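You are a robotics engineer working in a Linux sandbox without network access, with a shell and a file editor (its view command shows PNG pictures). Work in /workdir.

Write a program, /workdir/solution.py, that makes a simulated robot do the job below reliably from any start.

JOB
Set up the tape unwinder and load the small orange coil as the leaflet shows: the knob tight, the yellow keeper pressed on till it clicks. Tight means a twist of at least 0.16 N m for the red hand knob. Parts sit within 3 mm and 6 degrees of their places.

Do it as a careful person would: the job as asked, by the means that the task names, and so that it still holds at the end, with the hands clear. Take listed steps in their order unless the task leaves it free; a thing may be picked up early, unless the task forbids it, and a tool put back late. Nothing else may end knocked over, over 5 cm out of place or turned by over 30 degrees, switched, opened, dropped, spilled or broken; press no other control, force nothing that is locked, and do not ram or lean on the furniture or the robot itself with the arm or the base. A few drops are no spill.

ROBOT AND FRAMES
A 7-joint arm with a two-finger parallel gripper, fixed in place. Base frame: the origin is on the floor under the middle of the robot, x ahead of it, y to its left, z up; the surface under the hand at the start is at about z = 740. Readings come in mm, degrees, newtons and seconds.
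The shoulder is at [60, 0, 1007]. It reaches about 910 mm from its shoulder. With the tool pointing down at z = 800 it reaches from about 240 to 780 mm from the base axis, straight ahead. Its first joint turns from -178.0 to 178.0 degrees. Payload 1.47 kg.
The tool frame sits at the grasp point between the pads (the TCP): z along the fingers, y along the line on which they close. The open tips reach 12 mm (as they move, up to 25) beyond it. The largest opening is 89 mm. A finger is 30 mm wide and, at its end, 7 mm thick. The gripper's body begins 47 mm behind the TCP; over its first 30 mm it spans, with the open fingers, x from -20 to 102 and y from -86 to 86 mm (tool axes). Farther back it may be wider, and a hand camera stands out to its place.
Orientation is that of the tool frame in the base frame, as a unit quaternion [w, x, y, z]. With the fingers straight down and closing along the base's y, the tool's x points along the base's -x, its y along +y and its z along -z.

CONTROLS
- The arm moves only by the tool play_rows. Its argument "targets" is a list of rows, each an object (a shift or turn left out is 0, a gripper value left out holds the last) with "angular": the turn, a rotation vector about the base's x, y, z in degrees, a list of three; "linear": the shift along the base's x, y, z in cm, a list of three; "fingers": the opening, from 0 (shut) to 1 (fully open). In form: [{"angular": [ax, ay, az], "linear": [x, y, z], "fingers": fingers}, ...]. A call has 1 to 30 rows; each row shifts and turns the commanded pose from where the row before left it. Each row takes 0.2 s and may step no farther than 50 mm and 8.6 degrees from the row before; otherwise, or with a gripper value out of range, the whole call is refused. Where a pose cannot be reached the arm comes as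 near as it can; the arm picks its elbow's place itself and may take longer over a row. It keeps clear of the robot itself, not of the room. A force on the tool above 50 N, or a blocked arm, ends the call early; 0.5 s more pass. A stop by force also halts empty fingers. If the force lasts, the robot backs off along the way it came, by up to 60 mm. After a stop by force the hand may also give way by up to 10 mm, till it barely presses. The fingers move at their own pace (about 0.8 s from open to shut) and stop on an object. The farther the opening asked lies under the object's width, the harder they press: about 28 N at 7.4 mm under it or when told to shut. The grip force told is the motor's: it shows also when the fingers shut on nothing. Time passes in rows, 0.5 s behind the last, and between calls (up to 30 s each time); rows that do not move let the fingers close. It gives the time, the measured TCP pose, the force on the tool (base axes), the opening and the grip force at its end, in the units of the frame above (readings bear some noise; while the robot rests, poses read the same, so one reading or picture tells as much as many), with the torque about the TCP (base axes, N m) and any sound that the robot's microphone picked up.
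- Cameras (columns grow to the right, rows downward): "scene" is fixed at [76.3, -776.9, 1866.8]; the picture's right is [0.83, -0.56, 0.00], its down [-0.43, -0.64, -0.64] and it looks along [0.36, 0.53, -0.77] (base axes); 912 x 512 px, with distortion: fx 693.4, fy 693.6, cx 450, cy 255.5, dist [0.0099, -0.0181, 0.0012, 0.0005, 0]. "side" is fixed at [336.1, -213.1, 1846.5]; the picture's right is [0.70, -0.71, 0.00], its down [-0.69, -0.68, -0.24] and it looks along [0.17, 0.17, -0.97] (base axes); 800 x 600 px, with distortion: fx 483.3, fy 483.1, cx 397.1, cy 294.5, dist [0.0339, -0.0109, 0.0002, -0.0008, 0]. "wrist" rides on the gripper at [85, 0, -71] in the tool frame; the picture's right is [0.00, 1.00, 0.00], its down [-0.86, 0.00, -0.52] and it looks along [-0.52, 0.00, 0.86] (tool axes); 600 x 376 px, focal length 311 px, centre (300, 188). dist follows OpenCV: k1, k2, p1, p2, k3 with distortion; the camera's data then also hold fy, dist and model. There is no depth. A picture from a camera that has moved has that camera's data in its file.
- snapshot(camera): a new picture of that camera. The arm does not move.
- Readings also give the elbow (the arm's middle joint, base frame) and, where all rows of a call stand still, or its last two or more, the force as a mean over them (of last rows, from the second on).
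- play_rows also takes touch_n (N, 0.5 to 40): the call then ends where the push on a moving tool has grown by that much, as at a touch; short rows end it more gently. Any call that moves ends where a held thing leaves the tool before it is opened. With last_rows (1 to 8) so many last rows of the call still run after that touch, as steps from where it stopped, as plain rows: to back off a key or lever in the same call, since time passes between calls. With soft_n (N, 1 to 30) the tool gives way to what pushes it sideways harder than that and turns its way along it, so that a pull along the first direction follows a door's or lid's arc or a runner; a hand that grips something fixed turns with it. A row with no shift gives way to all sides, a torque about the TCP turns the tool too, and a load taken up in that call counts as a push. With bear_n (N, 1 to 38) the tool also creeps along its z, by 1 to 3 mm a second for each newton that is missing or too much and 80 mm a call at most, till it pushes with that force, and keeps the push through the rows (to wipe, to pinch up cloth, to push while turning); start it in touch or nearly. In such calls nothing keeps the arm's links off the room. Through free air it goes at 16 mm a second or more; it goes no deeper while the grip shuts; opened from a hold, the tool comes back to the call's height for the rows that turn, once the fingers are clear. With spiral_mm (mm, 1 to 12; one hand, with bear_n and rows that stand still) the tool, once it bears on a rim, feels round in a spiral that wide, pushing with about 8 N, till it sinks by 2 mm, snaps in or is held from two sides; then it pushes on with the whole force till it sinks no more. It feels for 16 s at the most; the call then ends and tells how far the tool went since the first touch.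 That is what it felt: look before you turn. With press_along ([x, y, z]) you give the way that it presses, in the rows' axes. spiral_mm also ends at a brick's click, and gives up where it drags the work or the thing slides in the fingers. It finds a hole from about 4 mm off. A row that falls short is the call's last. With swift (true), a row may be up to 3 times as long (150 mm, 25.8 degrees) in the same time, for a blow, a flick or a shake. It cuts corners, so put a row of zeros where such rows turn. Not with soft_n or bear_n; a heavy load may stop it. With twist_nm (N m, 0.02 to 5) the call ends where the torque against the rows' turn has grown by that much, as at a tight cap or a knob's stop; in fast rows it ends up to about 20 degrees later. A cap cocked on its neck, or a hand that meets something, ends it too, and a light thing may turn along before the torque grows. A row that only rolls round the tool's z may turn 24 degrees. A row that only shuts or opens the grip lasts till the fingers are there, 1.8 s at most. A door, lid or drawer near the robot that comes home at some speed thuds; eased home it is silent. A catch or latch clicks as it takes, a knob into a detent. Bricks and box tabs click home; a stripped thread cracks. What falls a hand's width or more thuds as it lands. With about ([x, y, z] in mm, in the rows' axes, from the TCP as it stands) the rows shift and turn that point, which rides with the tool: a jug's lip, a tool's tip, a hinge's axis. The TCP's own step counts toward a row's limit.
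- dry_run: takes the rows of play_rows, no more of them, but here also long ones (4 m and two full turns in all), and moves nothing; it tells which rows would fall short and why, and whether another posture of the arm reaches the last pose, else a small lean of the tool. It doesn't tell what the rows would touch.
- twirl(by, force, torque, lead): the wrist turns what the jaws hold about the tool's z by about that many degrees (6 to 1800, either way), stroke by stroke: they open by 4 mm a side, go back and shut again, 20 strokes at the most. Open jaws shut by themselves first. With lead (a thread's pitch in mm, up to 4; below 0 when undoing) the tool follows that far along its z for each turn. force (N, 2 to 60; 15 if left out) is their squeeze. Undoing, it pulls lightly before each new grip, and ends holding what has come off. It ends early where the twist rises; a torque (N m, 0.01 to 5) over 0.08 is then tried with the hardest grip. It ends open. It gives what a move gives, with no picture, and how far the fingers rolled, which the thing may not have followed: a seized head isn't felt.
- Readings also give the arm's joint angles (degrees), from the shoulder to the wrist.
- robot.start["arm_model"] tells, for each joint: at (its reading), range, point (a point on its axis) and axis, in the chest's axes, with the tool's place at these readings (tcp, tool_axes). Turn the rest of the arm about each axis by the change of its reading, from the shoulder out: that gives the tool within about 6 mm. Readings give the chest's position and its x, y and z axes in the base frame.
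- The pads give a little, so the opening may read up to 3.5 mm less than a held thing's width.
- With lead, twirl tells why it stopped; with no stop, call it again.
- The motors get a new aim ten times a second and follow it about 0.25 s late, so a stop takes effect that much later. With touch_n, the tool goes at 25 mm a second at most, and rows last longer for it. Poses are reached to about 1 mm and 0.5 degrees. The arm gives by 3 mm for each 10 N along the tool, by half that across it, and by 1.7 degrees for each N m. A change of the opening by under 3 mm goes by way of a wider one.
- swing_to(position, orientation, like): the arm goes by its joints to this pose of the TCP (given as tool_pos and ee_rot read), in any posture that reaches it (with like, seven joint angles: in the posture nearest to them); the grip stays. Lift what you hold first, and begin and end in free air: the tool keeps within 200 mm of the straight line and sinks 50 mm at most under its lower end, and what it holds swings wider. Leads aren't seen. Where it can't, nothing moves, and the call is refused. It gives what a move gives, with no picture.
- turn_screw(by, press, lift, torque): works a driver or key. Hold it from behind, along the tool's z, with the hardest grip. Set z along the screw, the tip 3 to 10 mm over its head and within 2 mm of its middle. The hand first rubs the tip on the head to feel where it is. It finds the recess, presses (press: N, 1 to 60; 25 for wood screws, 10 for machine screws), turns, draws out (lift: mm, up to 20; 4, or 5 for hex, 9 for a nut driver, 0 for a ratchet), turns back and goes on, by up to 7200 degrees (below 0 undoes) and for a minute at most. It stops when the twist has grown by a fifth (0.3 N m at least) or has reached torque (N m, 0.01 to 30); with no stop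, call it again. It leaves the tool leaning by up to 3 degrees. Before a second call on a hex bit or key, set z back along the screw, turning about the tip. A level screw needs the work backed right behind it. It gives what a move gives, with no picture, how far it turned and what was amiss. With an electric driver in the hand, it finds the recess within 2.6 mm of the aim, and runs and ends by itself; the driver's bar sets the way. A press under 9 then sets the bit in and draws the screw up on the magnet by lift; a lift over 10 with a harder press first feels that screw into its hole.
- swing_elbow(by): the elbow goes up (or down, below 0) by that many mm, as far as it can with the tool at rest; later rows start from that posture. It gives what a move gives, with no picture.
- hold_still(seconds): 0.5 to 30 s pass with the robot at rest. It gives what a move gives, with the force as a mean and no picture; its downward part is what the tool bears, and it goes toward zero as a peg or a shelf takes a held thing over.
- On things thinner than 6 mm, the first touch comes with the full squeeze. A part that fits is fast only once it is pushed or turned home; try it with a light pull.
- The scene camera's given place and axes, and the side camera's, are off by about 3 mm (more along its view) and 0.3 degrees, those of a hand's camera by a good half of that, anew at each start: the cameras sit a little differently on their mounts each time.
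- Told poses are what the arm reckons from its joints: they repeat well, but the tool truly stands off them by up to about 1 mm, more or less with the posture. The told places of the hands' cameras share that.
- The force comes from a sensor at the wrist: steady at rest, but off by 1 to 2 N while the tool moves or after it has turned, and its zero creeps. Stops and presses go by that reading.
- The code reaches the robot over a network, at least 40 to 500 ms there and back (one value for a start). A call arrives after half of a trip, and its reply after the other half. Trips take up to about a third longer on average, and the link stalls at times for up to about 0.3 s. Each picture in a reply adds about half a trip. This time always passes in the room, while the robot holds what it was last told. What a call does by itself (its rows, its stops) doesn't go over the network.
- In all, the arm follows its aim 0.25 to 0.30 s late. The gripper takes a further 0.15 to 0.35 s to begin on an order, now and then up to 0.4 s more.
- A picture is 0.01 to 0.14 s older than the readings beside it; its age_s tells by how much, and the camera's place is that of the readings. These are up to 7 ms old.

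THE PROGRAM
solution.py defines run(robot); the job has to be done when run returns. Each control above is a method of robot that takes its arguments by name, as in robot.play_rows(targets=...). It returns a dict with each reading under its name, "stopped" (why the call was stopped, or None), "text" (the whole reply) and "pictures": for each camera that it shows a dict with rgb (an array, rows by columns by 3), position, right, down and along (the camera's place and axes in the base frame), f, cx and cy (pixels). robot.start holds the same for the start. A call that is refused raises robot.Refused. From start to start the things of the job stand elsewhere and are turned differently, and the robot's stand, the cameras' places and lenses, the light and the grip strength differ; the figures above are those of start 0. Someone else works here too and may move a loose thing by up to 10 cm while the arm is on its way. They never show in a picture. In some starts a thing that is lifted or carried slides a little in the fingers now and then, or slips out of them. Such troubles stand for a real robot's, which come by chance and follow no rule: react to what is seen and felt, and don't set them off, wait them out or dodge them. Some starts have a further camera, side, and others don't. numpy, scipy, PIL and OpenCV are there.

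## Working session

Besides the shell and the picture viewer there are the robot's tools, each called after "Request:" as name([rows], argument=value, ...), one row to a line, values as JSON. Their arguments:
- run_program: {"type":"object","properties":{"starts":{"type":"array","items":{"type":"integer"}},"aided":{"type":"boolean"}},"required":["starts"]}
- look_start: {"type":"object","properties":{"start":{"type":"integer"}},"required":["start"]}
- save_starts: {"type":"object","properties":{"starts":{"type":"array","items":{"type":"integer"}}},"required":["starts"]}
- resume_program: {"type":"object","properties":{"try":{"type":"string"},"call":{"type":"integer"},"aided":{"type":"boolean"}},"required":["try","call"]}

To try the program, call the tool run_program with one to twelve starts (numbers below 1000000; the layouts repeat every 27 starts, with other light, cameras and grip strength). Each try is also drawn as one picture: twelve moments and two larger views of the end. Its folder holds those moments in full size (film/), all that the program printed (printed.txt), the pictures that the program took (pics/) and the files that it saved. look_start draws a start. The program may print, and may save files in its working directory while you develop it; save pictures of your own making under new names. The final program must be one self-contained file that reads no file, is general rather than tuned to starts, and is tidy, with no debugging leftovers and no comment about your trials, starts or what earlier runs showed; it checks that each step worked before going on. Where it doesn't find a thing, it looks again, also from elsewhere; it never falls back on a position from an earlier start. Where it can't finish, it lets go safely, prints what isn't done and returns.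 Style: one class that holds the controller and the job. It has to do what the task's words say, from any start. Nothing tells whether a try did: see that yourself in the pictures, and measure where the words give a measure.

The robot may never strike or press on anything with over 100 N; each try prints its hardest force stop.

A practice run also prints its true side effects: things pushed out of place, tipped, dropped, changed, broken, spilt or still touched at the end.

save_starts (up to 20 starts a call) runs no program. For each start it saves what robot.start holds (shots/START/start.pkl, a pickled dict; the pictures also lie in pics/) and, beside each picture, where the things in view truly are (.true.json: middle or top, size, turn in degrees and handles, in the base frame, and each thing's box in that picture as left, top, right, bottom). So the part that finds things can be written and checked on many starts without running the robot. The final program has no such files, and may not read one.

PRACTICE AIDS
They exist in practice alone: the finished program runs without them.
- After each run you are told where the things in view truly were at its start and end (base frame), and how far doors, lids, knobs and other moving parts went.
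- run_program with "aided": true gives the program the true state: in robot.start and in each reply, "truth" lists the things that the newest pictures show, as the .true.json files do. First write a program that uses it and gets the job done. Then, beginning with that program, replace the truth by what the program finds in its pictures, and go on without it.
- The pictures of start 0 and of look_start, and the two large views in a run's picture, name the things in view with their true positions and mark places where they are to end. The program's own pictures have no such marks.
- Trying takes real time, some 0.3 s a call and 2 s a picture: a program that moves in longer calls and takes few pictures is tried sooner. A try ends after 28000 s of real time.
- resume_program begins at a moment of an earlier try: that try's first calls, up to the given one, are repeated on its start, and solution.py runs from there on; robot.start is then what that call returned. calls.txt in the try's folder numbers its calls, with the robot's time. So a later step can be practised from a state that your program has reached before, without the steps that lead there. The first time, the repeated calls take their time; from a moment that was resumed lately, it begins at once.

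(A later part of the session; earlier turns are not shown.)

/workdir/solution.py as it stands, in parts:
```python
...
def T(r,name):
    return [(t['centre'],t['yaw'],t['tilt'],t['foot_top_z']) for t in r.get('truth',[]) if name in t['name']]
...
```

View /workdir/dev/z1.png

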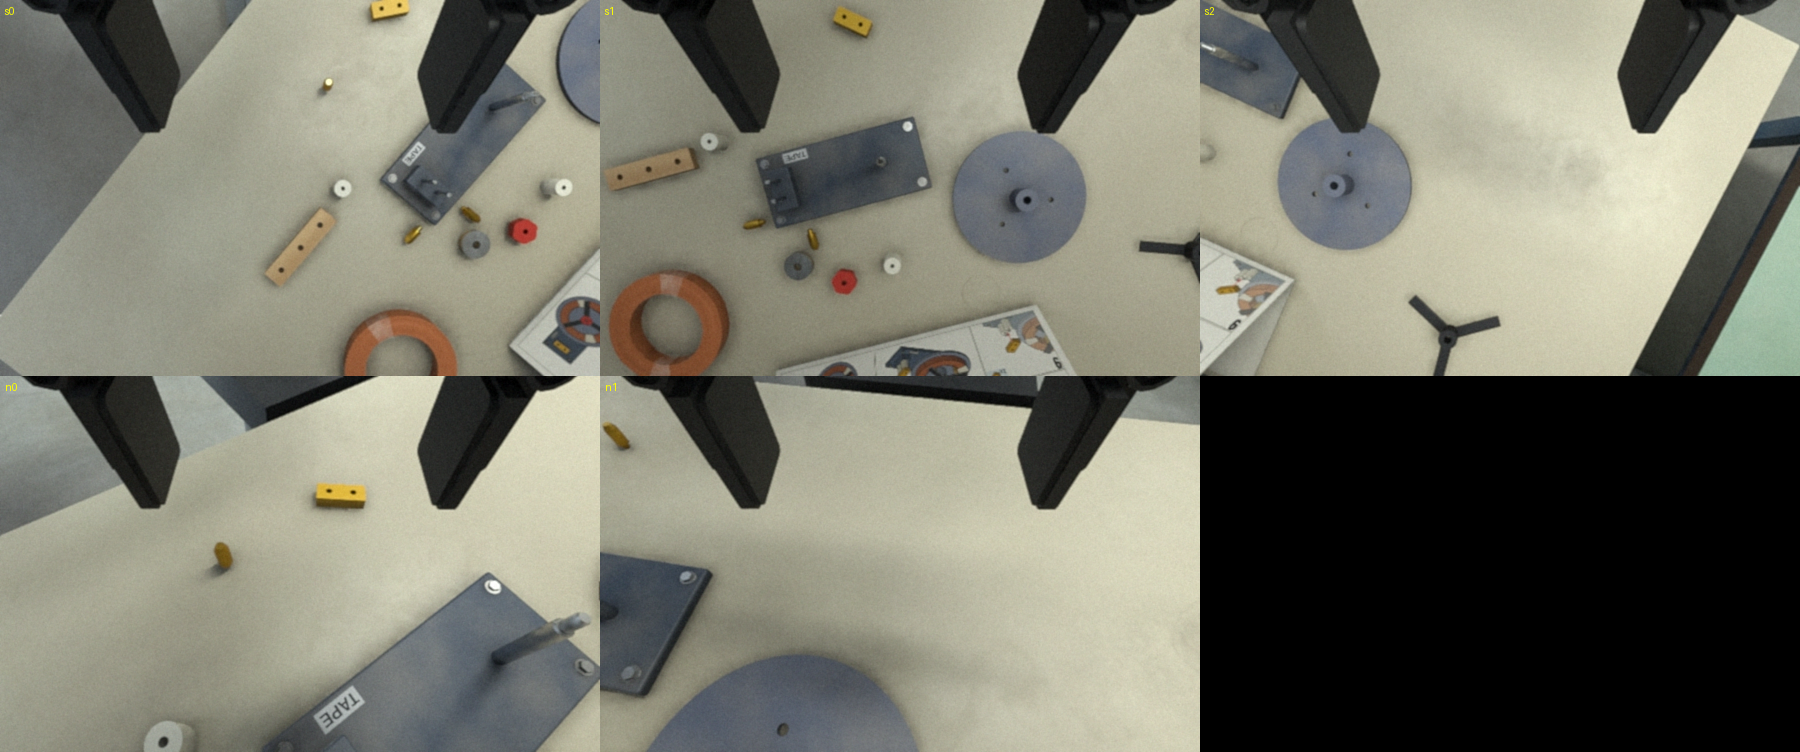

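View /workdir/dev/z.png

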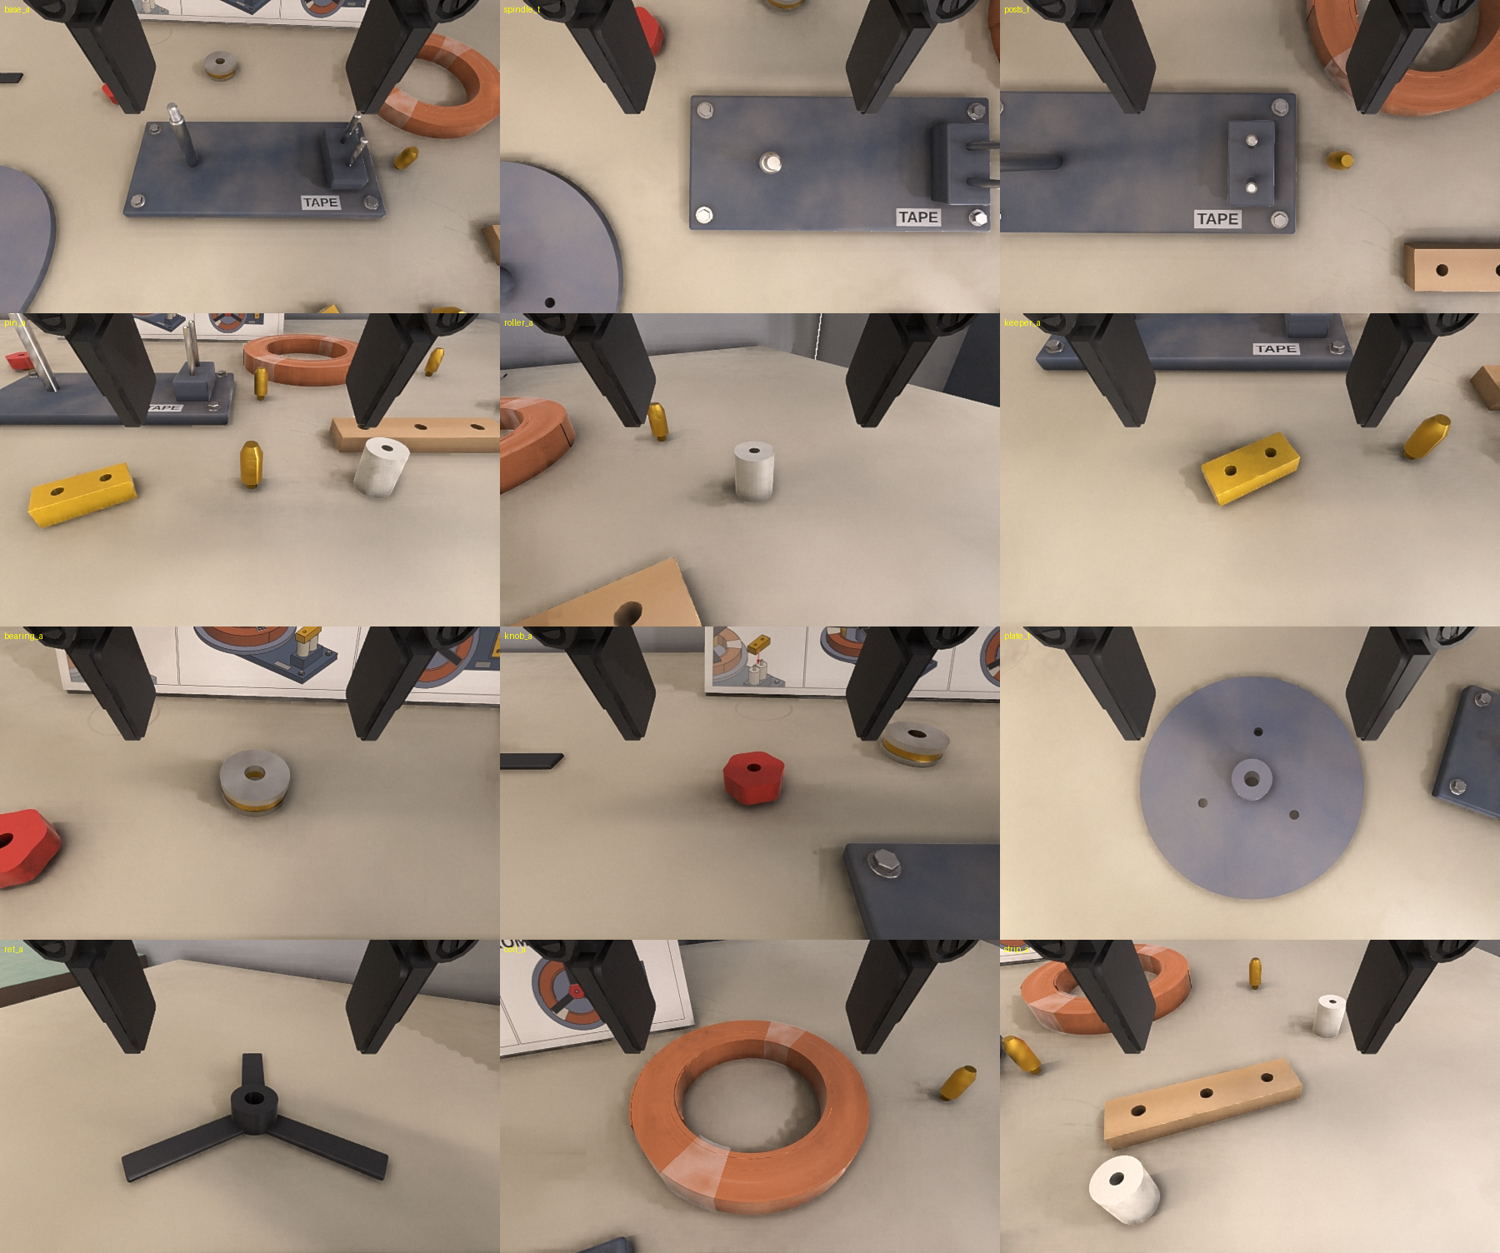

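```bash
mkdir -p /workdir/dev/src; cd /workdir
cat > dev/src/a_head.py <<'E'
"""Sets up the tape unwinder and loads the coil, in the order of the leaflet.

Every thing is a small 3D model. Fitted to the edges in the hand camera's pictures, the models
tell where the parts lie, how they sit in the fingers and whether they are seated; the same
models give the relief that grips and paths are planned over. Units are mm, degrees and newtons.
"""
import itertools
from types import SimpleNamespace as Record

import cv2
import numpy as np
from scipy import ndimage
from scipy.spatial import ConvexHull
from scipy.spatial.transform import Rotation

TABLE = 740.0
X, Y, Z = np.eye(3)


def turn(axis, degrees):
    """The pose that turns about an axis through the origin."""
    pose = np.eye(4)
    pose[:3, :3] = cv2.Rodrigues(np.radians(degrees) * np.asarray(axis, float))[0]
    return pose


def shift(x=0.0, y=0.0, z=0.0):
    """The pose that only shifts."""
    pose = np.eye(4)
    pose[:3, 3] = x, y, z
    return pose


def twist(step):
    """The pose of a small step: three shifts, then a rotation vector in degrees."""
    return shift(*step[:3]) @ turn(step[3:], 1.0)


def carry(pose, points):
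    """Points taken along by a pose."""
    return np.asarray(points, float) @ pose[:3, :3].T + pose[:3, 3]


def heading(vector):
    """The direction of a vector as seen from above."""
    return float(np.degrees(np.arctan2(vector[1], vector[0])))


def ring_of(radius, z, count, x=0.0, y=0.0):
    """Evenly spaced points on a level circle."""
    angle = np.arange(count) * 2 * np.pi / count
    return np.c_[x + radius * np.cos(angle), y + radius * np.sin(angle), np.full(count, z)]


def line(start, end):
    """A straight edge, as samples of place and direction."""
    start, end = np.array(start, float), np.array(end, float)
    length = np.linalg.norm(end - start)
    count = int(np.clip(length / 2.5, 2, 24))
    points = start + np.outer((np.arange(count) + 0.5) / count, end - start)
    return Record(edges=[np.c_[points, np.tile((end - start) / length, (count, 1))]])


def hoop(radius, z, x=0.0, y=0.0):
    """A round edge, such as the rim of a hole."""
    count = int(np.clip(radius * 2.5, 14, 72))
    ahead = np.cross(Z, ring_of(1.0, 0.0, count))
    return Record(edges=[np.c_[ring_of(radius, z, count, x, y), ahead]])


def barrel(radius, low, high, x=0.0, y=0.0, top=None):
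    """An upright cylinder, or a cone that narrows to the radius top."""
    top = top or radius
    return Record(edges=hoop(radius, low, x, y).edges + hoop(top, high, x, y).edges,
                  solids=[np.r_[ring_of(radius, low, 20, x, y), ring_of(top, high, 20, x, y)]],
                  barrels=[(x, y, low, high, radius, top)])


def tube(inner, outer, low, high):
    """An upright ring with a wide opening."""
    rims = [(r, z) for r in (inner, outer) for z in (low, high)]
    corners = np.stack([ring_of(r, z, 24) for r, z in rims], 1)
    return Record(edges=[hoop(r, z).edges[0] for r, z in rims],
                  solids=[np.r_[corners[i - 1], corners[i]] for i in range(24)])


def prism(outline, low, high, pose=np.eye(4)):
    """A convex outline raised from one height to another."""
    foot, top = (carry(pose, [(x, y, z) for x, y in outline]) for z in (low, high))
    ends = [(rim[i - 1], rim[i]) for rim in (foot, top) for i in range(len(outline))]
    return Record(edges=[line(a, b).edges[0] for a, b in ends + list(zip(foot, top))],
                  solids=[np.r_[foot, top]])


def box(xs, ys, zs, pose=np.eye(4)):
    """A block between the given bounds."""
    return prism([(xs[0], ys[0]), (xs[1], ys[0]), (xs[1], ys[1]), (xs[0], ys[1])], *zs, pose)


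def shape(*pieces):
    """Joins pieces into a model: edge samples, convex solids and their bounding planes."""
    edges, solids, barrels = ([item for piece in pieces for item in getattr(piece, name, [])]
                              for name in ("edges", "solids", "barrels"))
    corners = np.vstack(solids)
    middle = (corners.min(0) + corners.max(0)) / 2
    return Record(edges=np.vstack(edges), solids=solids, barrels=barrels, corners=corners,
                  planes=[np.unique(ConvexHull(s).equations.round(5), axis=0) for s in solids],
                  middle=middle, radius=np.linalg.norm(corners - middle, axis=1).max())


HOLES = ring_of(46.5, 8.0, 3)
POSTS = np.array([(12.5, -150.0, 32.0), (-12.5, -150.0, 32.0)])
LOBES = [carry(turn(Z, 60 * i + side), 18.9 * X)[:2] for i in range(6) for side in (-8, 8)]

# Each model stands on z = 0; the base has its origin under the spindle.
SHAPES = {
    "base": shape(box((-55, 55), (-184, 58), (0, 12)), box((-30, 30), (-165, -135), (12, 32)),
                  barrel(6, 12, 83), barrel(4, 83, 98),
                  *(barrel(3, 32, 73, x, y) for x, y, _ in POSTS)),
    "leaflet": shape(box((0, 300), (-210, 210), (-4, 0), turn(Y, -60))),
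    "strip": shape(box((-70, 70), (-15, 15), (0, 14)), *(hoop(4, 14, x) for x in (-45, 0, 45))),
    "bearing": shape(barrel(21, 0, 16), hoop(21, 11), hoop(6.25, 16)),
    "plate": shape(barrel(100, 0, 8), barrel(16, 8, 36), hoop(6.25, 36),
                   *(hoop(4, z, x, y) for x, y, z in HOLES)),
    "pin": shape(barrel(3.75, 0, 8), barrel(7, 8, 27), barrel(7, 27, 34, top=4)),
    "coil": shape(tube(55, 86, 0, 22)),
    "retainer": shape(barrel(15, 0, 18), hoop(6.25, 18),
                      *(box((10, 85), (-9, 9), (0, 4), turn(Z, a)) for a in (0, 120, 240))),
    "knob": shape(prism(LOBES, 0, 18), hoop(4, 18)),
    "roller": shape(barrel(12, 0, 30), hoop(3.25, 30), hoop(3.25, 0)),
    "keeper": shape(box((-26, 26), (-11, 11), (0, 14)),
                    *(hoop(3.25, z, x) for x in (-12.5, 12.5) for z in (0, 14))),
}

E
cat > dev/src/b_see.py <<'E'

class Unwinder:
    """The controller of the arm and the job itself."""

    def __init__(self, robot):
        self.robot = robot
        self.reading = robot.start
        self.mount = np.zeros(6)
        self.things = []
        self.views = []

    # ---------------------------------------------------------------- pictures

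    def digest(self, picture, tool, opening):
        """Prepares a picture for fitting: colour gradients, hues and the camera's data."""
        rgb = np.asarray(picture["rgb"], np.float32)
        centre = np.array([picture["cx"], picture["cy"]]) - 0.5
        if "dist" in picture:
            lens = np.array([[picture["f"], 0, centre[0]], [0, picture["f"], centre[1]], [0, 0, 1]])
            rgb = cv2.undistort(rgb, lens, np.asarray(picture["dist"], float))
        rgb = cv2.GaussianBlur(rgb, (0, 0), 0.7)
        grey = rgb.mean(2)
        tones = np.dstack([grey, rgb[..., 0] - rgb[..., 1], rgb[..., 1] - rgb[..., 2]])
        level = cv2.GaussianBlur(grey, (0, 0), 6)[..., None] + 25
        slopes = [cv2.Sobel(tones, -1, dx, 1 - dx) / (8 * level) for dx in (1, 0)]
        logs = np.log(rgb + 4)
        camera = np.eye(4)
        camera[:3] = np.c_[picture["right"], picture["down"], picture["along"], picture["position"]]
        view = Record(slopes=slopes, noise=float(np.median(np.linalg.norm(slopes[0], axis=2))),
                      colour=np.dstack([logs[..., 0] - logs[..., 1], logs[..., 1] - logs[..., 2],
                                        logs.mean(2)]),
                      told=camera, camera=camera @ twist(self.mount), f=picture["f"],
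                      centre=centre, size=np.array(grey.shape[::-1]), tool=tool,
                      fingers=self.fingers(opening))
        return view

    @staticmethod
    def tip(opening):
        """How far the fingertips, which swing on links, stand beyond the grasp point."""
        return np.sqrt(55.0 ** 2 - (opening / 2 - 9.0) ** 2) - 30.0

    def fingers(self, opening):
        """The model of both fingers in the tool frame."""
        pad, tip = opening / 2, self.tip(opening)
        pieces = []
        for side in (-1, 1):
            for part in FINGER:
                outline = [(side * (pad + out), tip - back) for out, back in part]
                pieces.append(prism(outline, -15.5, 15.5, np.eye(4)[[2, 0, 1, 3]]))
        return shape(*pieces)

    @staticmethod
    def project(view, points):
        """The pixels of points, and the points in the camera's frame."""
        local = (points - view.camera[:3, 3]) @ view.camera[:3, :3]
        return local[:, :2] / np.maximum(local[:, 2:], 1.0) * view.f + view.centre, local

    @staticmethod
    def hidden(model, pose, points, eye, slack):
        """Which points a model, shrunk by slack, hides from an eye."""
        back = np.linalg.inv(pose)
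        points, eye = carry(back, points), carry(back, eye)
        result = np.zeros(len(points), bool)
        sight = eye - points
        along = np.clip(((model.middle - points) * sight).sum(1) / (sight ** 2).sum(1), 0, 1)
        miss = np.linalg.norm(points + along[:, None] * sight - model.middle, axis=1)
        near = np.flatnonzero(miss < model.radius - min(slack, 0))
        for planes in model.planes if len(near) else ():
            rate = sight[near] @ planes[:, :3].T + 1e-9
            cross = -(points[near] @ planes[:, :3].T + planes[:, 3] + slack) / rate
            result[near] |= np.where(rate < 0, cross, 0).max(1) < np.where(rate > 0, cross, 1).min(1)
        return result

    def in_sight(self, view, points, others):
        """Which points lie in the picture, clear of the fingers and of other things."""
        pixels, local = self.project(view, points)
        eye = view.camera[:3, 3]
        seen = (local[:, 2] > 30) & ((pixels > 3) & (pixels < view.size - 4)).all(1)
        seen[seen] = ~self.hidden(view.fingers, view.tool, points[seen], eye, -0.5)
        for other in others:
            seen[seen] = ~self.hidden(SHAPES[other.kind], other.pose, points[seen], eye, 0.4)
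        return seen

    def outline(self, kind, pose, view, others):
        """The edge samples of a thing that a view should show: places and directions."""
        model = SHAPES[kind]
        eye = carry(np.linalg.inv(pose), view.camera[:3, 3])
        edges = [model.edges]
        for x, y, low, high, radius, top in model.barrels:
            away = eye[:2] - (x, y)
            cosine = (radius + (top - radius) * (eye[2] - low) / (high - low)) / np.hypot(*away)
            for side in (-1, 1) if abs(cosine) < 0.95 else ():
                angle = np.arctan2(away[1], away[0]) + side * np.arccos(cosine)
                out = np.array([np.cos(angle), np.sin(angle), 0])
                edges += line((x, y, low) + radius * out, (x, y, high) + top * out).edges
        edges = np.vstack(edges)
        edges = edges[~self.hidden(model, np.eye(4), edges[:, :3], eye, 0.05)]
        points, ahead = carry(pose, edges[:, :3]), edges[:, 3:] @ pose[:3, :3].T
        seen = self.in_sight(view, points, others)
        return points[seen], ahead[seen], seen.mean()

    def sample_edges(self, view, points, ahead, reach):
        """Looks across each edge sample, up to reach pixels away, for edges that run with it.

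        Gives how clear an edge there is at each offset, its exact offset, and how many pixels
        the sample moves across its edge when the point moves by a mm along each axis.
        """
        pixels, local = self.project(view, points)
        run = self.project(view, points + 0.1 * ahead)[0] - pixels
        across = run[:, ::-1] * (1, -1) / (np.linalg.norm(run, axis=1, keepdims=True) + 1e-9)
        offsets = np.arange(-reach - 1, reach + 2)
        spots = (pixels[:, None] + offsets[:, None] * across[:, None]).astype(np.float32)
        du, dv = (cv2.remap(slope, spots, None, cv2.INTER_CUBIC) for slope in view.slopes)
        nu, nv = across[:, 0, None, None], across[:, 1, None, None]
        step = np.linalg.norm(du * nu + dv * nv, axis=2)
        skew = np.linalg.norm(du * nv - dv * nu, axis=2)[:, 1:-1]
        before, here, after = step[:, :-2], step[:, 1:-1], step[:, 2:]
        peak = (here > before) & (here >= after)
        clear = peak * here ** 2 / (here ** 2 + 4 * skew ** 2 + (3 * view.noise + 0.004) ** 2)
        exact = offsets[1:-1] + peak * (after - before) / (2 * (2 * here - before - after) + 1e-9)
        lever = np.c_[across, -(across * local[:, :2]).sum(1) / local[:, 2]]
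        return clear, exact, view.f / local[:, 2:] * lever @ view.camera[:3, :3].T

    def fit(self, kind, pose, views, spread, others=(), axes=np.eye(4), calibrate=False):
        """Fits a model to the edges in some views.

        spread tells how far off the pose may be: three shifts and three turns, along and about
        the given axes. Gives the pose, its score (0 to 1) and the largest share of it in sight.
        With calibrate, the camera's seat on its mount is fitted too.
        """
        spread = np.array(spread, float)
        loose = np.r_[spread, MOUNT_SPREAD * calibrate] + 1e-4
        moved = np.r_[np.zeros(6), self.mount * calibrate]
        for stage in range(3):
            pivot = axes.copy()
            pivot[:3, 3] = carry(pose, SHAPES[kind].middle)
            found, shown = [], 0.0
            for view in views:
                points, ahead, share = self.outline(kind, pose, view, others)
                if len(points) >= 8:
                    shown = max(shown, share)
                    found.append((view, points, ahead))
            if not found:
                return Record(pose=pose, score=0.0, shown=0.0)
            scale = max(v.f / np.linalg.norm(v.camera[:3, 3] - pivot[:3, 3]) for v, _, _ in found)
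            swing = np.radians(spread[3:].max()) * SHAPES[kind].radius
            reach = 4 if stage else int(min(scale * (np.linalg.norm(spread[:3]) + swing), 45)) + 4
            rows = []
            for view, points, ahead in found:
                clear, exact, lever = self.sample_edges(view, points, ahead, reach)
                rates = [np.c_[lever @ about[:3, :3], np.radians(
                    np.cross(points - about[:3, 3], lever) @ about[:3, :3])]
                    for about in (pivot, view.camera)]
                rows.append((clear, exact, np.c_[rates[0], -rates[1]]))
            clear, exact, rates = (np.vstack(column) for column in zip(*rows))
            step = np.zeros(12) if stage else self.best_step(clear, rates, spread)
            for blur in (1.0, 0.8, 0.7) if stage else (2.0, 1.5, 1.2, 1.0):
                match = clear * np.exp(-0.5 * ((exact - (rates @ step)[:, None]) / blur) ** 2)
                weight = match.sum(1) / (match.sum(1) + 0.2)
                aim = (match * exact).sum(1) / (match.sum(1) + 1e-9)
                weighed = rates.T * weight * 0.3
                step = np.linalg.solve(weighed @ rates + np.diag(loose ** -2),
                                       weighed @ aim - moved / loose ** 2)
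            moved += step
            pose = pivot @ twist(step[:6]) @ np.linalg.inv(pivot) @ pose
            if calibrate:
                self.mount = moved[6:].copy()
                for view in self.views + list(views):
                    view.camera = view.told @ twist(self.mount)
        match = clear * np.exp(-0.5 * (exact - (rates @ step)[:, None]) ** 2)
        return Record(pose=pose, score=float(match.max(1).mean()), shown=shown)

    @staticmethod
    def best_step(clear, rates, spread):
        """Tries a grid of steps in the three loosest ways; gives the one that meets most edges."""
        thin = slice(None, None, len(clear) // 250 + 1)
        clear, rates = clear[thin], rates[thin]
        sweep = spread * np.sqrt((rates[:, :6] ** 2).mean(0))
        ways = np.argsort(-sweep)[:3]
        grid = np.array(list(itertools.product(*(
            np.linspace(-1, 1, 2 * int(min(sweep[way] + 0.5, 12)) + 1) * (sweep[way] >= 0.5)
            for way in ways))))
        smooth = ndimage.gaussian_filter1d(clear, max(0.8, sweep.max() / 14), axis=1)
        smooth[:, [0, -1]] = 0
        offset = np.rint(grid * spread[ways] @ rates[:, ways].T).astype(int) + clear.shape[1] // 2
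        votes = smooth[np.arange(len(clear)), np.clip(offset, 0, clear.shape[1] - 1)].sum(1)
        step = np.zeros(12)
        step[ways] = grid[np.argmax(votes * (1 - 0.03 * (grid ** 2).sum(1)))] * spread[ways]
        return step
E
cat > dev/src/a_tail.py <<'E'
# The side view of a finger as convex pieces: distance from the pad, distance from the tip.
FINGER = ([(0, 0), (7, 0), (14, 38), (0, 38)], [(0, 38), (14, 38), (35, 56), (35, 70), (0, 56)])
MOUNT_SPREAD = np.array([2.0, 2.0, 3.0, 0.3, 0.3, 0.3])

E
cat > dev/v.py <<'E'
"""offline helpers"""
import sys,pickle,glob,json,time,numpy as np,cv2,types
from PIL import Image,ImageDraw
np.set_printoptions(precision=2,suppress=True,linewidth=170)
S=types.ModuleType('S')
src=''.join(open(f).read() for f in sorted(glob.glob('/workdir/dev/src/*.py')))
open('/workdir/dev/_all.py','w').write(src)
exec(compile(src,'/workdir/dev/_all.py','exec'),S.__dict__)
globals().update({k:v for k,v in S.__dict__.items() if not k.startswith('__')})
def toolpose(st):
    q=st['ee_rot']; T=np.eye(4); T[:3,:3]=Rotation.from_quat([q[1],q[2],q[3],q[0]]).as_matrix(); T[:3,3]=st['tool_pos']; return T
def mk(start=0):
    return Unwinder(Record(start=pickle.load(open(f'/workdir/shots/{start}/start.pkl','rb'))))
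def load(u,run,name):
    r=pickle.load(open(f'/workdir/runs/{run}/{name}.pkl','rb')); st=r.get('state',r)
    v=u.digest(r['pictures']['wrist'],toolpose(st),st['width']); v.rgb=r['pictures']['wrist']['rgb']; v.truth=r.get('truth',[]); v.name=name; v.extra=r.get('extra'); return v
NAMES={'thrust bearing':'bearing','coil plate':'plate','centring pin':'pin','small orange tape coil':'coil','three-armed coil retainer':'retainer','red hand knob':'knob','white guide roller':'roller','yellow roller keeper':'keeper'}
def truepose(t):
    k=NAMES.get(t['name']); c=np.array(t['centre'],float); yaw=t['yaw']+(90 if k in('plate','retainer','keeper') else 0)
    if k is None: return None,None
    if t['tilt']>45: return k,shift(*c)@turn(Z,yaw)@turn(Y,90)@shift(*-SHAPES[k].middle)
    m=SHAPES[k].middle
    return k,shift(*c)@turn(Z,yaw)@shift(*-m)
def draw(u,v,items,k=3,crop=True,others=(),pad=14):
    pts=[u.project(v,u.outline(kind,pose,v,others)[0])[0] for kind,pose in items]
    a=np.vstack(pts)
    if crop and len(a): x0,y0=np.maximum(a.min(0)-pad,0).astype(int); x1,y1=np.minimum(a.max(0)+pad,v.size).astype(int)
    else: x0=y0=0;x1,y1=v.size
    if k>20: k=k/max(x1-x0,y1-y0)
    im=Image.fromarray(v.rgb[y0:y1,x0:x1]).resize((int((x1-x0)*k),int((y1-y0)*k)),Image.BICUBIC); d=ImageDraw.Draw(im)
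    for p in a:
        x,y=(p-(x0,y0)+.5)*k; d.rectangle([x-.6,y-.6,x+.6,y+.6],fill=(0,255,0))
    return im
def tile(ims,fn='/workdir/dev/z.png',cols=None):
    cols=cols or len(ims); W=max(i.width for i in ims);H=max(i.height for i in ims)
    out=Image.new('RGB',(W*cols,H*((len(ims)+cols-1)//cols)))
    for i,m in enumerate(ims): out.paste(m,((i%cols)*W,(i//cols)*H))
    out.save(fn)
def desc(p): return f"({p[0,3]:.1f},{p[1,3]:.1f},{p[2,3]:.1f}) yaw {heading(p[:3,0]):.1f} tilt {np.degrees(np.arccos(np.clip(p[2,2],-1,1))):.1f}"
E
cat > dev/t_cal.py <<'E'
from v import *
u=mk()
vs=[load(u,'005_start0',n) for n in ('base_a','spindle_a','spindle_t','posts_a','posts_t')]+[load(u,'006_start0',n) for n in ('cal-135','cal-45','cal45','cal135')]
p=shift(560,40,740)
t=time.time()
for i in range(3):
    r=u.fit('base',p,vs,(4,4,0,0,0,2),calibrate=True); p=r.pose; print(desc(p),r.score,r.shown,u.mount,time.time()-t)
tile([draw(u,vs[i],[('base',p)],880) for i in (0,2,4,6)],cols=2)
E
cd dev; python3 t_cal.py; python3 - <<'E'
import pickle
print([ (s,sorted(set(pickle.load(open(f'/workdir/shots/{s}/start.pkl','rb'))['pictures']['wrist'])-{'rgb','position','right','down','along','cx','cy','age_s','f'}),pickle.load(open(f'/workdir/shots/{s}/start.pkl','rb'))['pictures']['wrist']['f']) for s in range(0,40,4)])
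E
```

```text
[(0, [], 311.2), (4, [], 311.2), (8, [], 311.2), (12, [], 311.2), (16, [], 311.2), (20, [], 311.2), (24, [], 311.2), (28, [], 311.2), (32, [], 311.2), (36, [], 311.2)]Traceback (most recent call last):
  File "/workdir/dev/t_cal.py", line 3, in <module>
    vs=[load(u,'005_start0',n) for n in ('base_a','spindle_a','spindle_t','posts_a','posts_t')]+[load(u,'006_start0',n) for n in ('cal-135','cal-45','cal45','cal135')]
        ~~~~^^^^^^^^^^^^^^^^^^
  File "/workdir/dev/v.py", line 16, in load
    v=u.digest(r['pictures']['wrist'],toolpose(st),st['width']); v.rgb=r['pictures']['wrist']['rgb']; v.truth=r.get('truth',[]); v.name=name; v.extra=r.get('extra'); return v
                                      ~~~~~~~~^^^^
  File "/workdir/dev/v.py", line 11, in toolpose
    q=st['ee_rot']; T=np.eye(4); T[:3,:3]=Rotation.from_quat([q[1],q[2],q[3],q[0]]).as_matrix(); T[:3,3]=st['tool_pos']; return T
      ~~^^^^^^^^^^
KeyError: 'ee_rot'
```

View /workdir/dev/z.png

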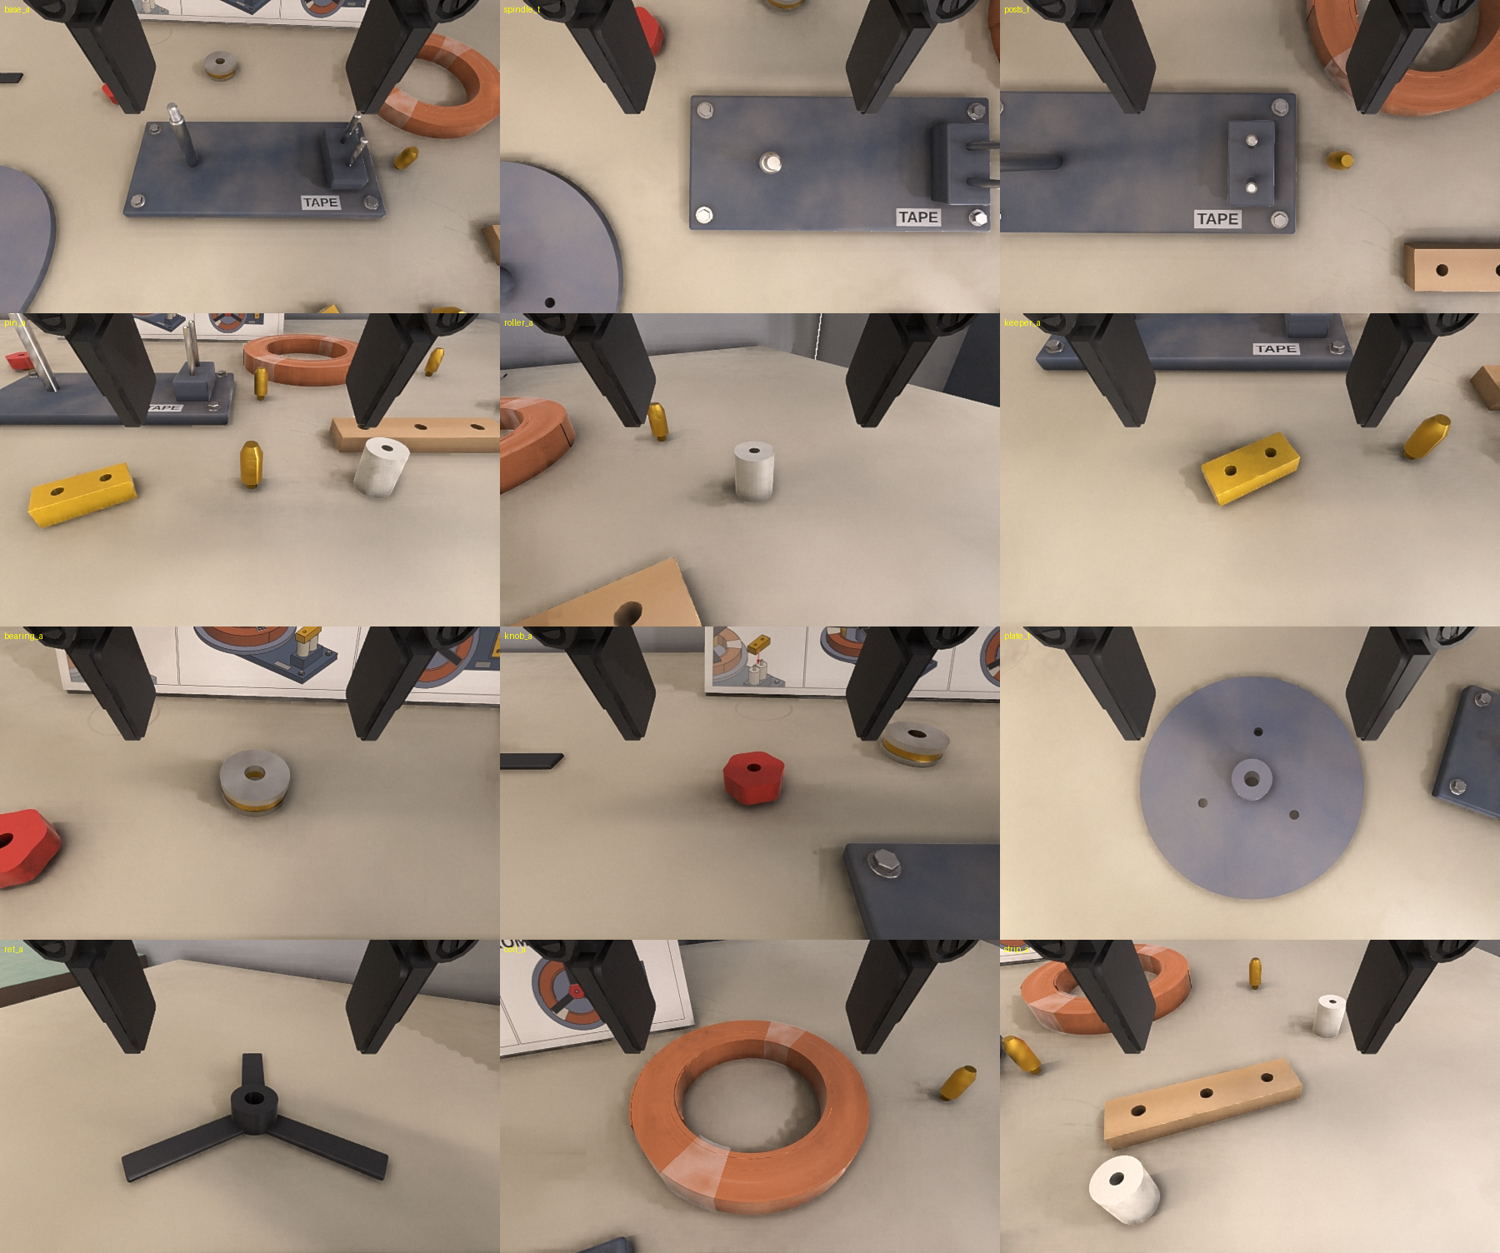

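```bash
cd /workdir/dev; python3 - <<'E'
import re
s=open('v.py').read()
s=s.replace("st=r.get('state',r)\n","st=r.get('state'); c=r['pictures']['wrist']\n    if st is None:\n        C=np.eye(4); C[:3]=np.c_[c['right'],c['down'],c['along'],c['position']]; T=C@np.linalg.inv(CAMT); q=Rotation.from_matrix(T[:3,:3]).as_quat(); st=dict(tool_pos=T[:3,3],ee_rot=q[[3,0,1,2]],width=88.8)\n")
s=s.replace("def mk(","_s=pickle.load(open('/workdir/shots/0/start.pkl','rb')); _c=_s['pictures']['wrist']; _C=np.eye(4); _C[:3]=np.c_[_c['right'],_c['down'],_c['along'],_c['position']]; CAMT=np.linalg.inv(toolpose(_s))@_C\ndef mk(")
open('v.py','w').write(s)
E
rm z.png; python3 t_cal.py
```

```text
(561.5,38.9,740.0) yaw -0.3 tilt 0.0 0.5208399335210014 0.962882096069869 [ 0.91  1.56 -2.58  0.19 -0.09 -0.01] 0.08984017372131348
(561.2,38.9,740.0) yaw -0.1 tilt 0.0 0.529300950595509 0.9606986899563319 [ 0.74  2.12 -2.59  0.31 -0.02 -0.19] 0.1769101619720459
(561.2,38.9,740.0) yaw -0.1 tilt 0.0 0.530037312245202 0.9606986899563319 [ 0.72  2.14 -2.6   0.31 -0.01 -0.2 ] 0.26828861236572266
```

View /workdir/dev/z.png

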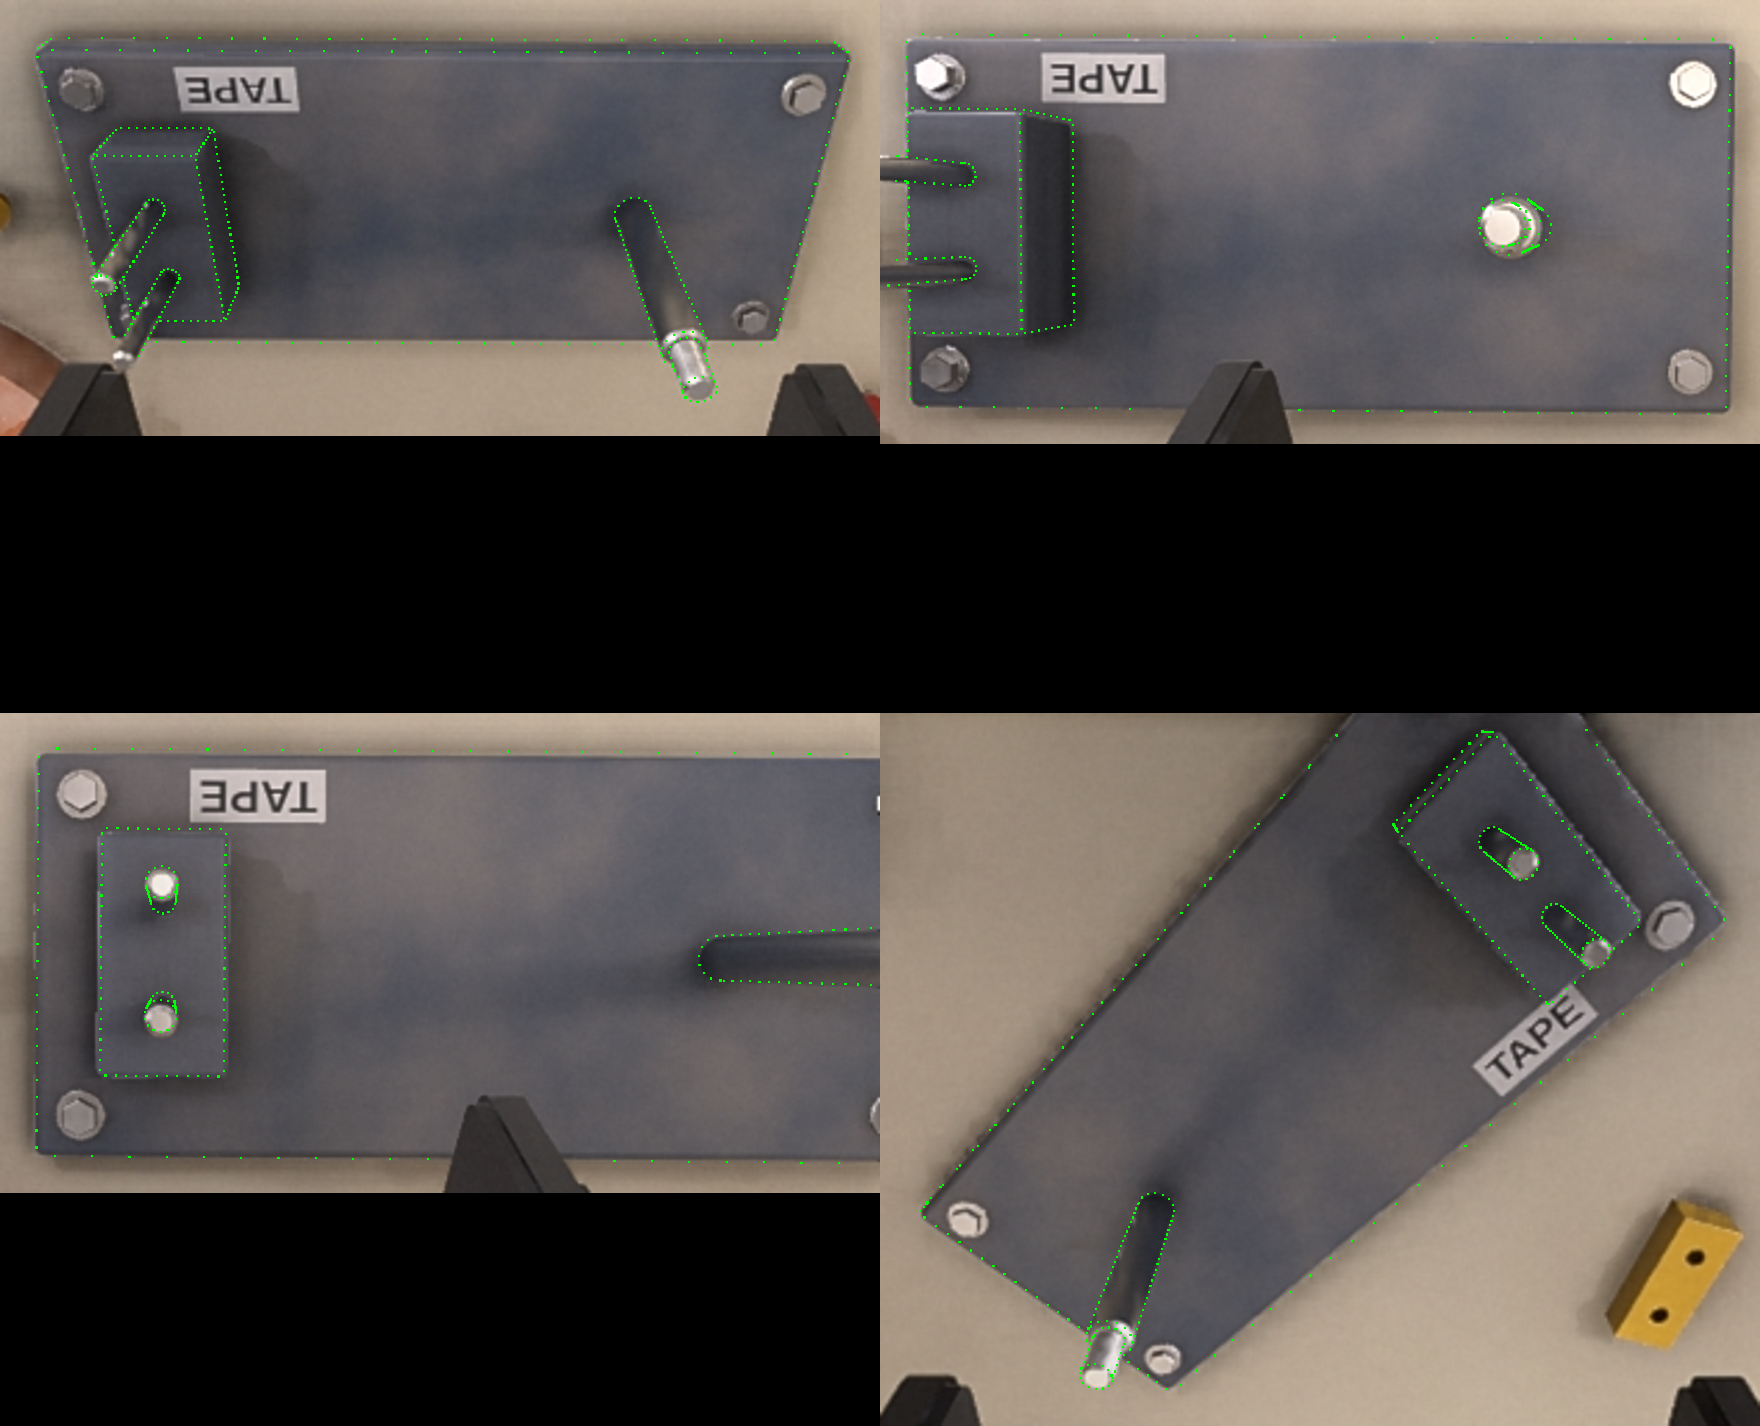

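```bash
cd /workdir/dev; cat > t_dims.py <<'E'
from v import *
u=mk()
vs=[load(u,'005_start0',n) for n in ('base_a','spindle_a','spindle_t','posts_a','posts_t')]+[load(u,'006_start0',n) for n in ('cal-135','cal-45','cal45','cal135')]
def tune(build,P,kind,pose,vs,spread,cal,rounds=3,fixed=(),verbose=True):
    for rd in range(rounds):
        SHAPES[kind]=build(**P)
        r=u.fit(kind,pose,vs,spread,calibrate=cal); pose=r.pose
        def score(Q):
            SHAPES[kind]=build(**Q); tot=0;n=0
            for v in vs:
                pts,ah,_=u.outline(kind,pose,v,())
                if len(pts)<8: continue
                cl,ex,lv=u.sample_edges(v,pts,ah,4); m=(cl*np.exp(-.5*(ex/.9)**2)).max(1); tot+=m.sum(); n+=len(m)
            return tot/n
        for k in P:
            if k in fixed: continue
            ds=np.linspace(-1,1,9)*(2.5 if rd==0 else 1.0)
            sc=np.array([score({**P,k:P[k]+d}) for d in ds]); w=np.maximum(sc-sc.min()-.6*np.ptp(sc),0)+1e-12
            P[k]=round(float(P[k]+(w*ds).sum()/w.sum()),2)
        if verbose or rd==rounds-1: print(kind,desc(pose),round(r.score,3),u.mount,P)
    SHAPES[kind]=build(**P); return pose
def base(hw,y0,y1,zt,bx,b0,b1,bz,sz,tz,pz,py,lx0,lx1,ly0,ly1,wx,wy0,wy1,wr,wz,tr):
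    lab=[(lx0,ly0,zt),(lx1,ly0,zt),(lx1,ly1,zt),(lx0,ly1,zt)]
    return shape(box((-hw,hw),(y0,y1),(0,zt)),box((-bx,bx),(b0,b1),(zt,bz)),barrel(6,zt,sz),barrel(4,sz,tz-1.5),barrel(4,tz-1.5,tz,top=tr),*(barrel(3,bz,pz,x,py) for x in(-12.5,12.5)),
      *(line(lab[i-1],lab[i]) for i in range(4)),*(hoop(wr,wz,x,y) for x in(-wx,wx) for y in(wy0,wy1)))
if __name__=='__main__':
    P=dict(hw=54,y0=-184,y1=58,zt=12,bx=29.5,b0=-166,b1=-134,bz=32,sz=83,tz=98,pz=73,py=-150,lx0=-50,lx1=-36,ly0=-143,ly1=-107,wx=43,wy0=-172,wy1=46,wr=6.5,wz=13.5,tr=3.2)
    p=tune(base,P,'base',shift(560,40,740),vs,(4,4,0,0,0,2),True,6,fixed=('zt',))
E
time python3 t_dims.py
```

```text
base (561.0,38.8,740.0) yaw -0.1 tilt 0.0 0.611 [ 0.69  0.14 -2.08 -0.08 -0.02 -0.15] {'hw': 53.99, 'y0': -183.66, 'y1': 58.78, 'zt': 12, 'bx': 29.18, 'b0': -165.95, 'b1': -134.29, 'bz': 31.81, 'sz': 81.47, 'tz': 97.41, 'pz': 71.86, 'py': -150.15, 'lx0': -50.04, 'lx1': -35.79, 'ly0': -143.16, 'ly1': -107.06, 'wx': 42.74, 'wy0': -171.77, 'wy1': 46.93, 'wr': 6.59, 'wz': 12.8, 'tr': 4.13}
base (561.1,38.8,740.0) yaw -0.1 tilt 0.0 0.629 [ 0.59 -0.01 -2.13 -0.11  0.   -0.07] {'hw': 54.07, 'y0': -183.72, 'y1': 58.8, 'zt': 12, 'bx': 29.23, 'b0': -165.93, 'b1': -134.28, 'bz': 31.7, 'sz': 81.38, 'tz': 96.69, 'pz': 71.57, 'py': -150.12, 'lx0': -50.05, 'lx1': -35.81, 'ly0': -143.09, 'ly1': -106.98, 'wx': 42.53, 'wy0': -172.02, 'wy1': 47.08, 'wr': 6.69, 'wz': 12.83, 'tr': 3.37}
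base (561.1,38.8,740.0) yaw -0.1 tilt 0.0 0.638 [ 0.63 -0.15 -2.09 -0.14 -0.01 -0.07] {'hw': 54.09, 'y0': -183.67, 'y1': 58.78, 'zt': 12, 'bx': 29.23, 'b0': -165.91, 'b1': -134.28, 'bz': 31.61, 'sz': 81.29, 'tz': 97.17, 'pz': 71.49, 'py': -150.1, 'lx0': -50.07, 'lx1': -35.84, 'ly0': -143.09, 'ly1': -106.98, 'wx': 42.6, 'wy0': -171.97, 'wy1': 47.04, 'wr': 6.66, 'wz': 12.86, 'tr': 3.15}
base (561.1,38.8,740.0) yaw -0.1 tilt 0.0 0.64 [ 0.62 -0.17 -2.05 -0.14 -0.01 -0.07] {'hw': 54.09, 'y0': -183.63, 'y1': 58.77, 'zt': 12, 'bx': 29.23, 'b0': -165.91, 'b1': -134.28, 'bz': 31.59, 'sz': 81.23, 'tz': 97.44, 'pz': 71.46, 'py': -150.08, 'lx0': -50.08, 'lx1': -35.85, 'ly0': -143.06, 'ly1': -106.96, 'wx': 42.6, 'wy0': -171.94, 'wy1': 47.03, 'wr': 6.66, 'wz': 12.87, 'tr': 3.06}
base (561.1,38.8,740.0) yaw -0.1 tilt 0.0 0.64 [ 0.6  -0.14 -2.05 -0.14 -0.   -0.07] {'hw': 54.09, 'y0': -183.59, 'y1': 58.78, 'zt': 12, 'bx': 29.24, 'b0': -165.9, 'b1': -134.26, 'bz': 31.59, 'sz': 81.35, 'tz': 97.52, 'pz': 71.48, 'py': -150.07, 'lx0': -50.09, 'lx1': -35.85, 'ly0': -143.06, 'ly1': -106.96, 'wx': 42.59, 'wy0': -171.93, 'wy1': 47.04, 'wr': 6.66, 'wz': 12.86, 'tr': 3.04}
base (561.1,38.8,740.0) yaw -0.1 tilt 0.0 0.641 [ 0.58 -0.09 -2.06 -0.13  0.01 -0.08] {'hw': 54.09, 'y0': -183.56, 'y1': 58.81, 'zt': 12, 'bx': 29.25, 'b0': -165.9, 'b1': -134.25, 'bz': 31.58, 'sz': 81.38, 'tz': 97.56, 'pz': 71.5, 'py': -150.07, 'lx0': -50.09, 'lx1': -35.85, 'ly0': -143.05, 'ly1': -106.95, 'wx': 42.59, 'wy0': -171.93, 'wy1': 47.05, 'wr': 6.67, 'wz': 12.85, 'tr': 3.05}
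real	0m31.812s
user	0m31.809s
sys	0m0.128s
```

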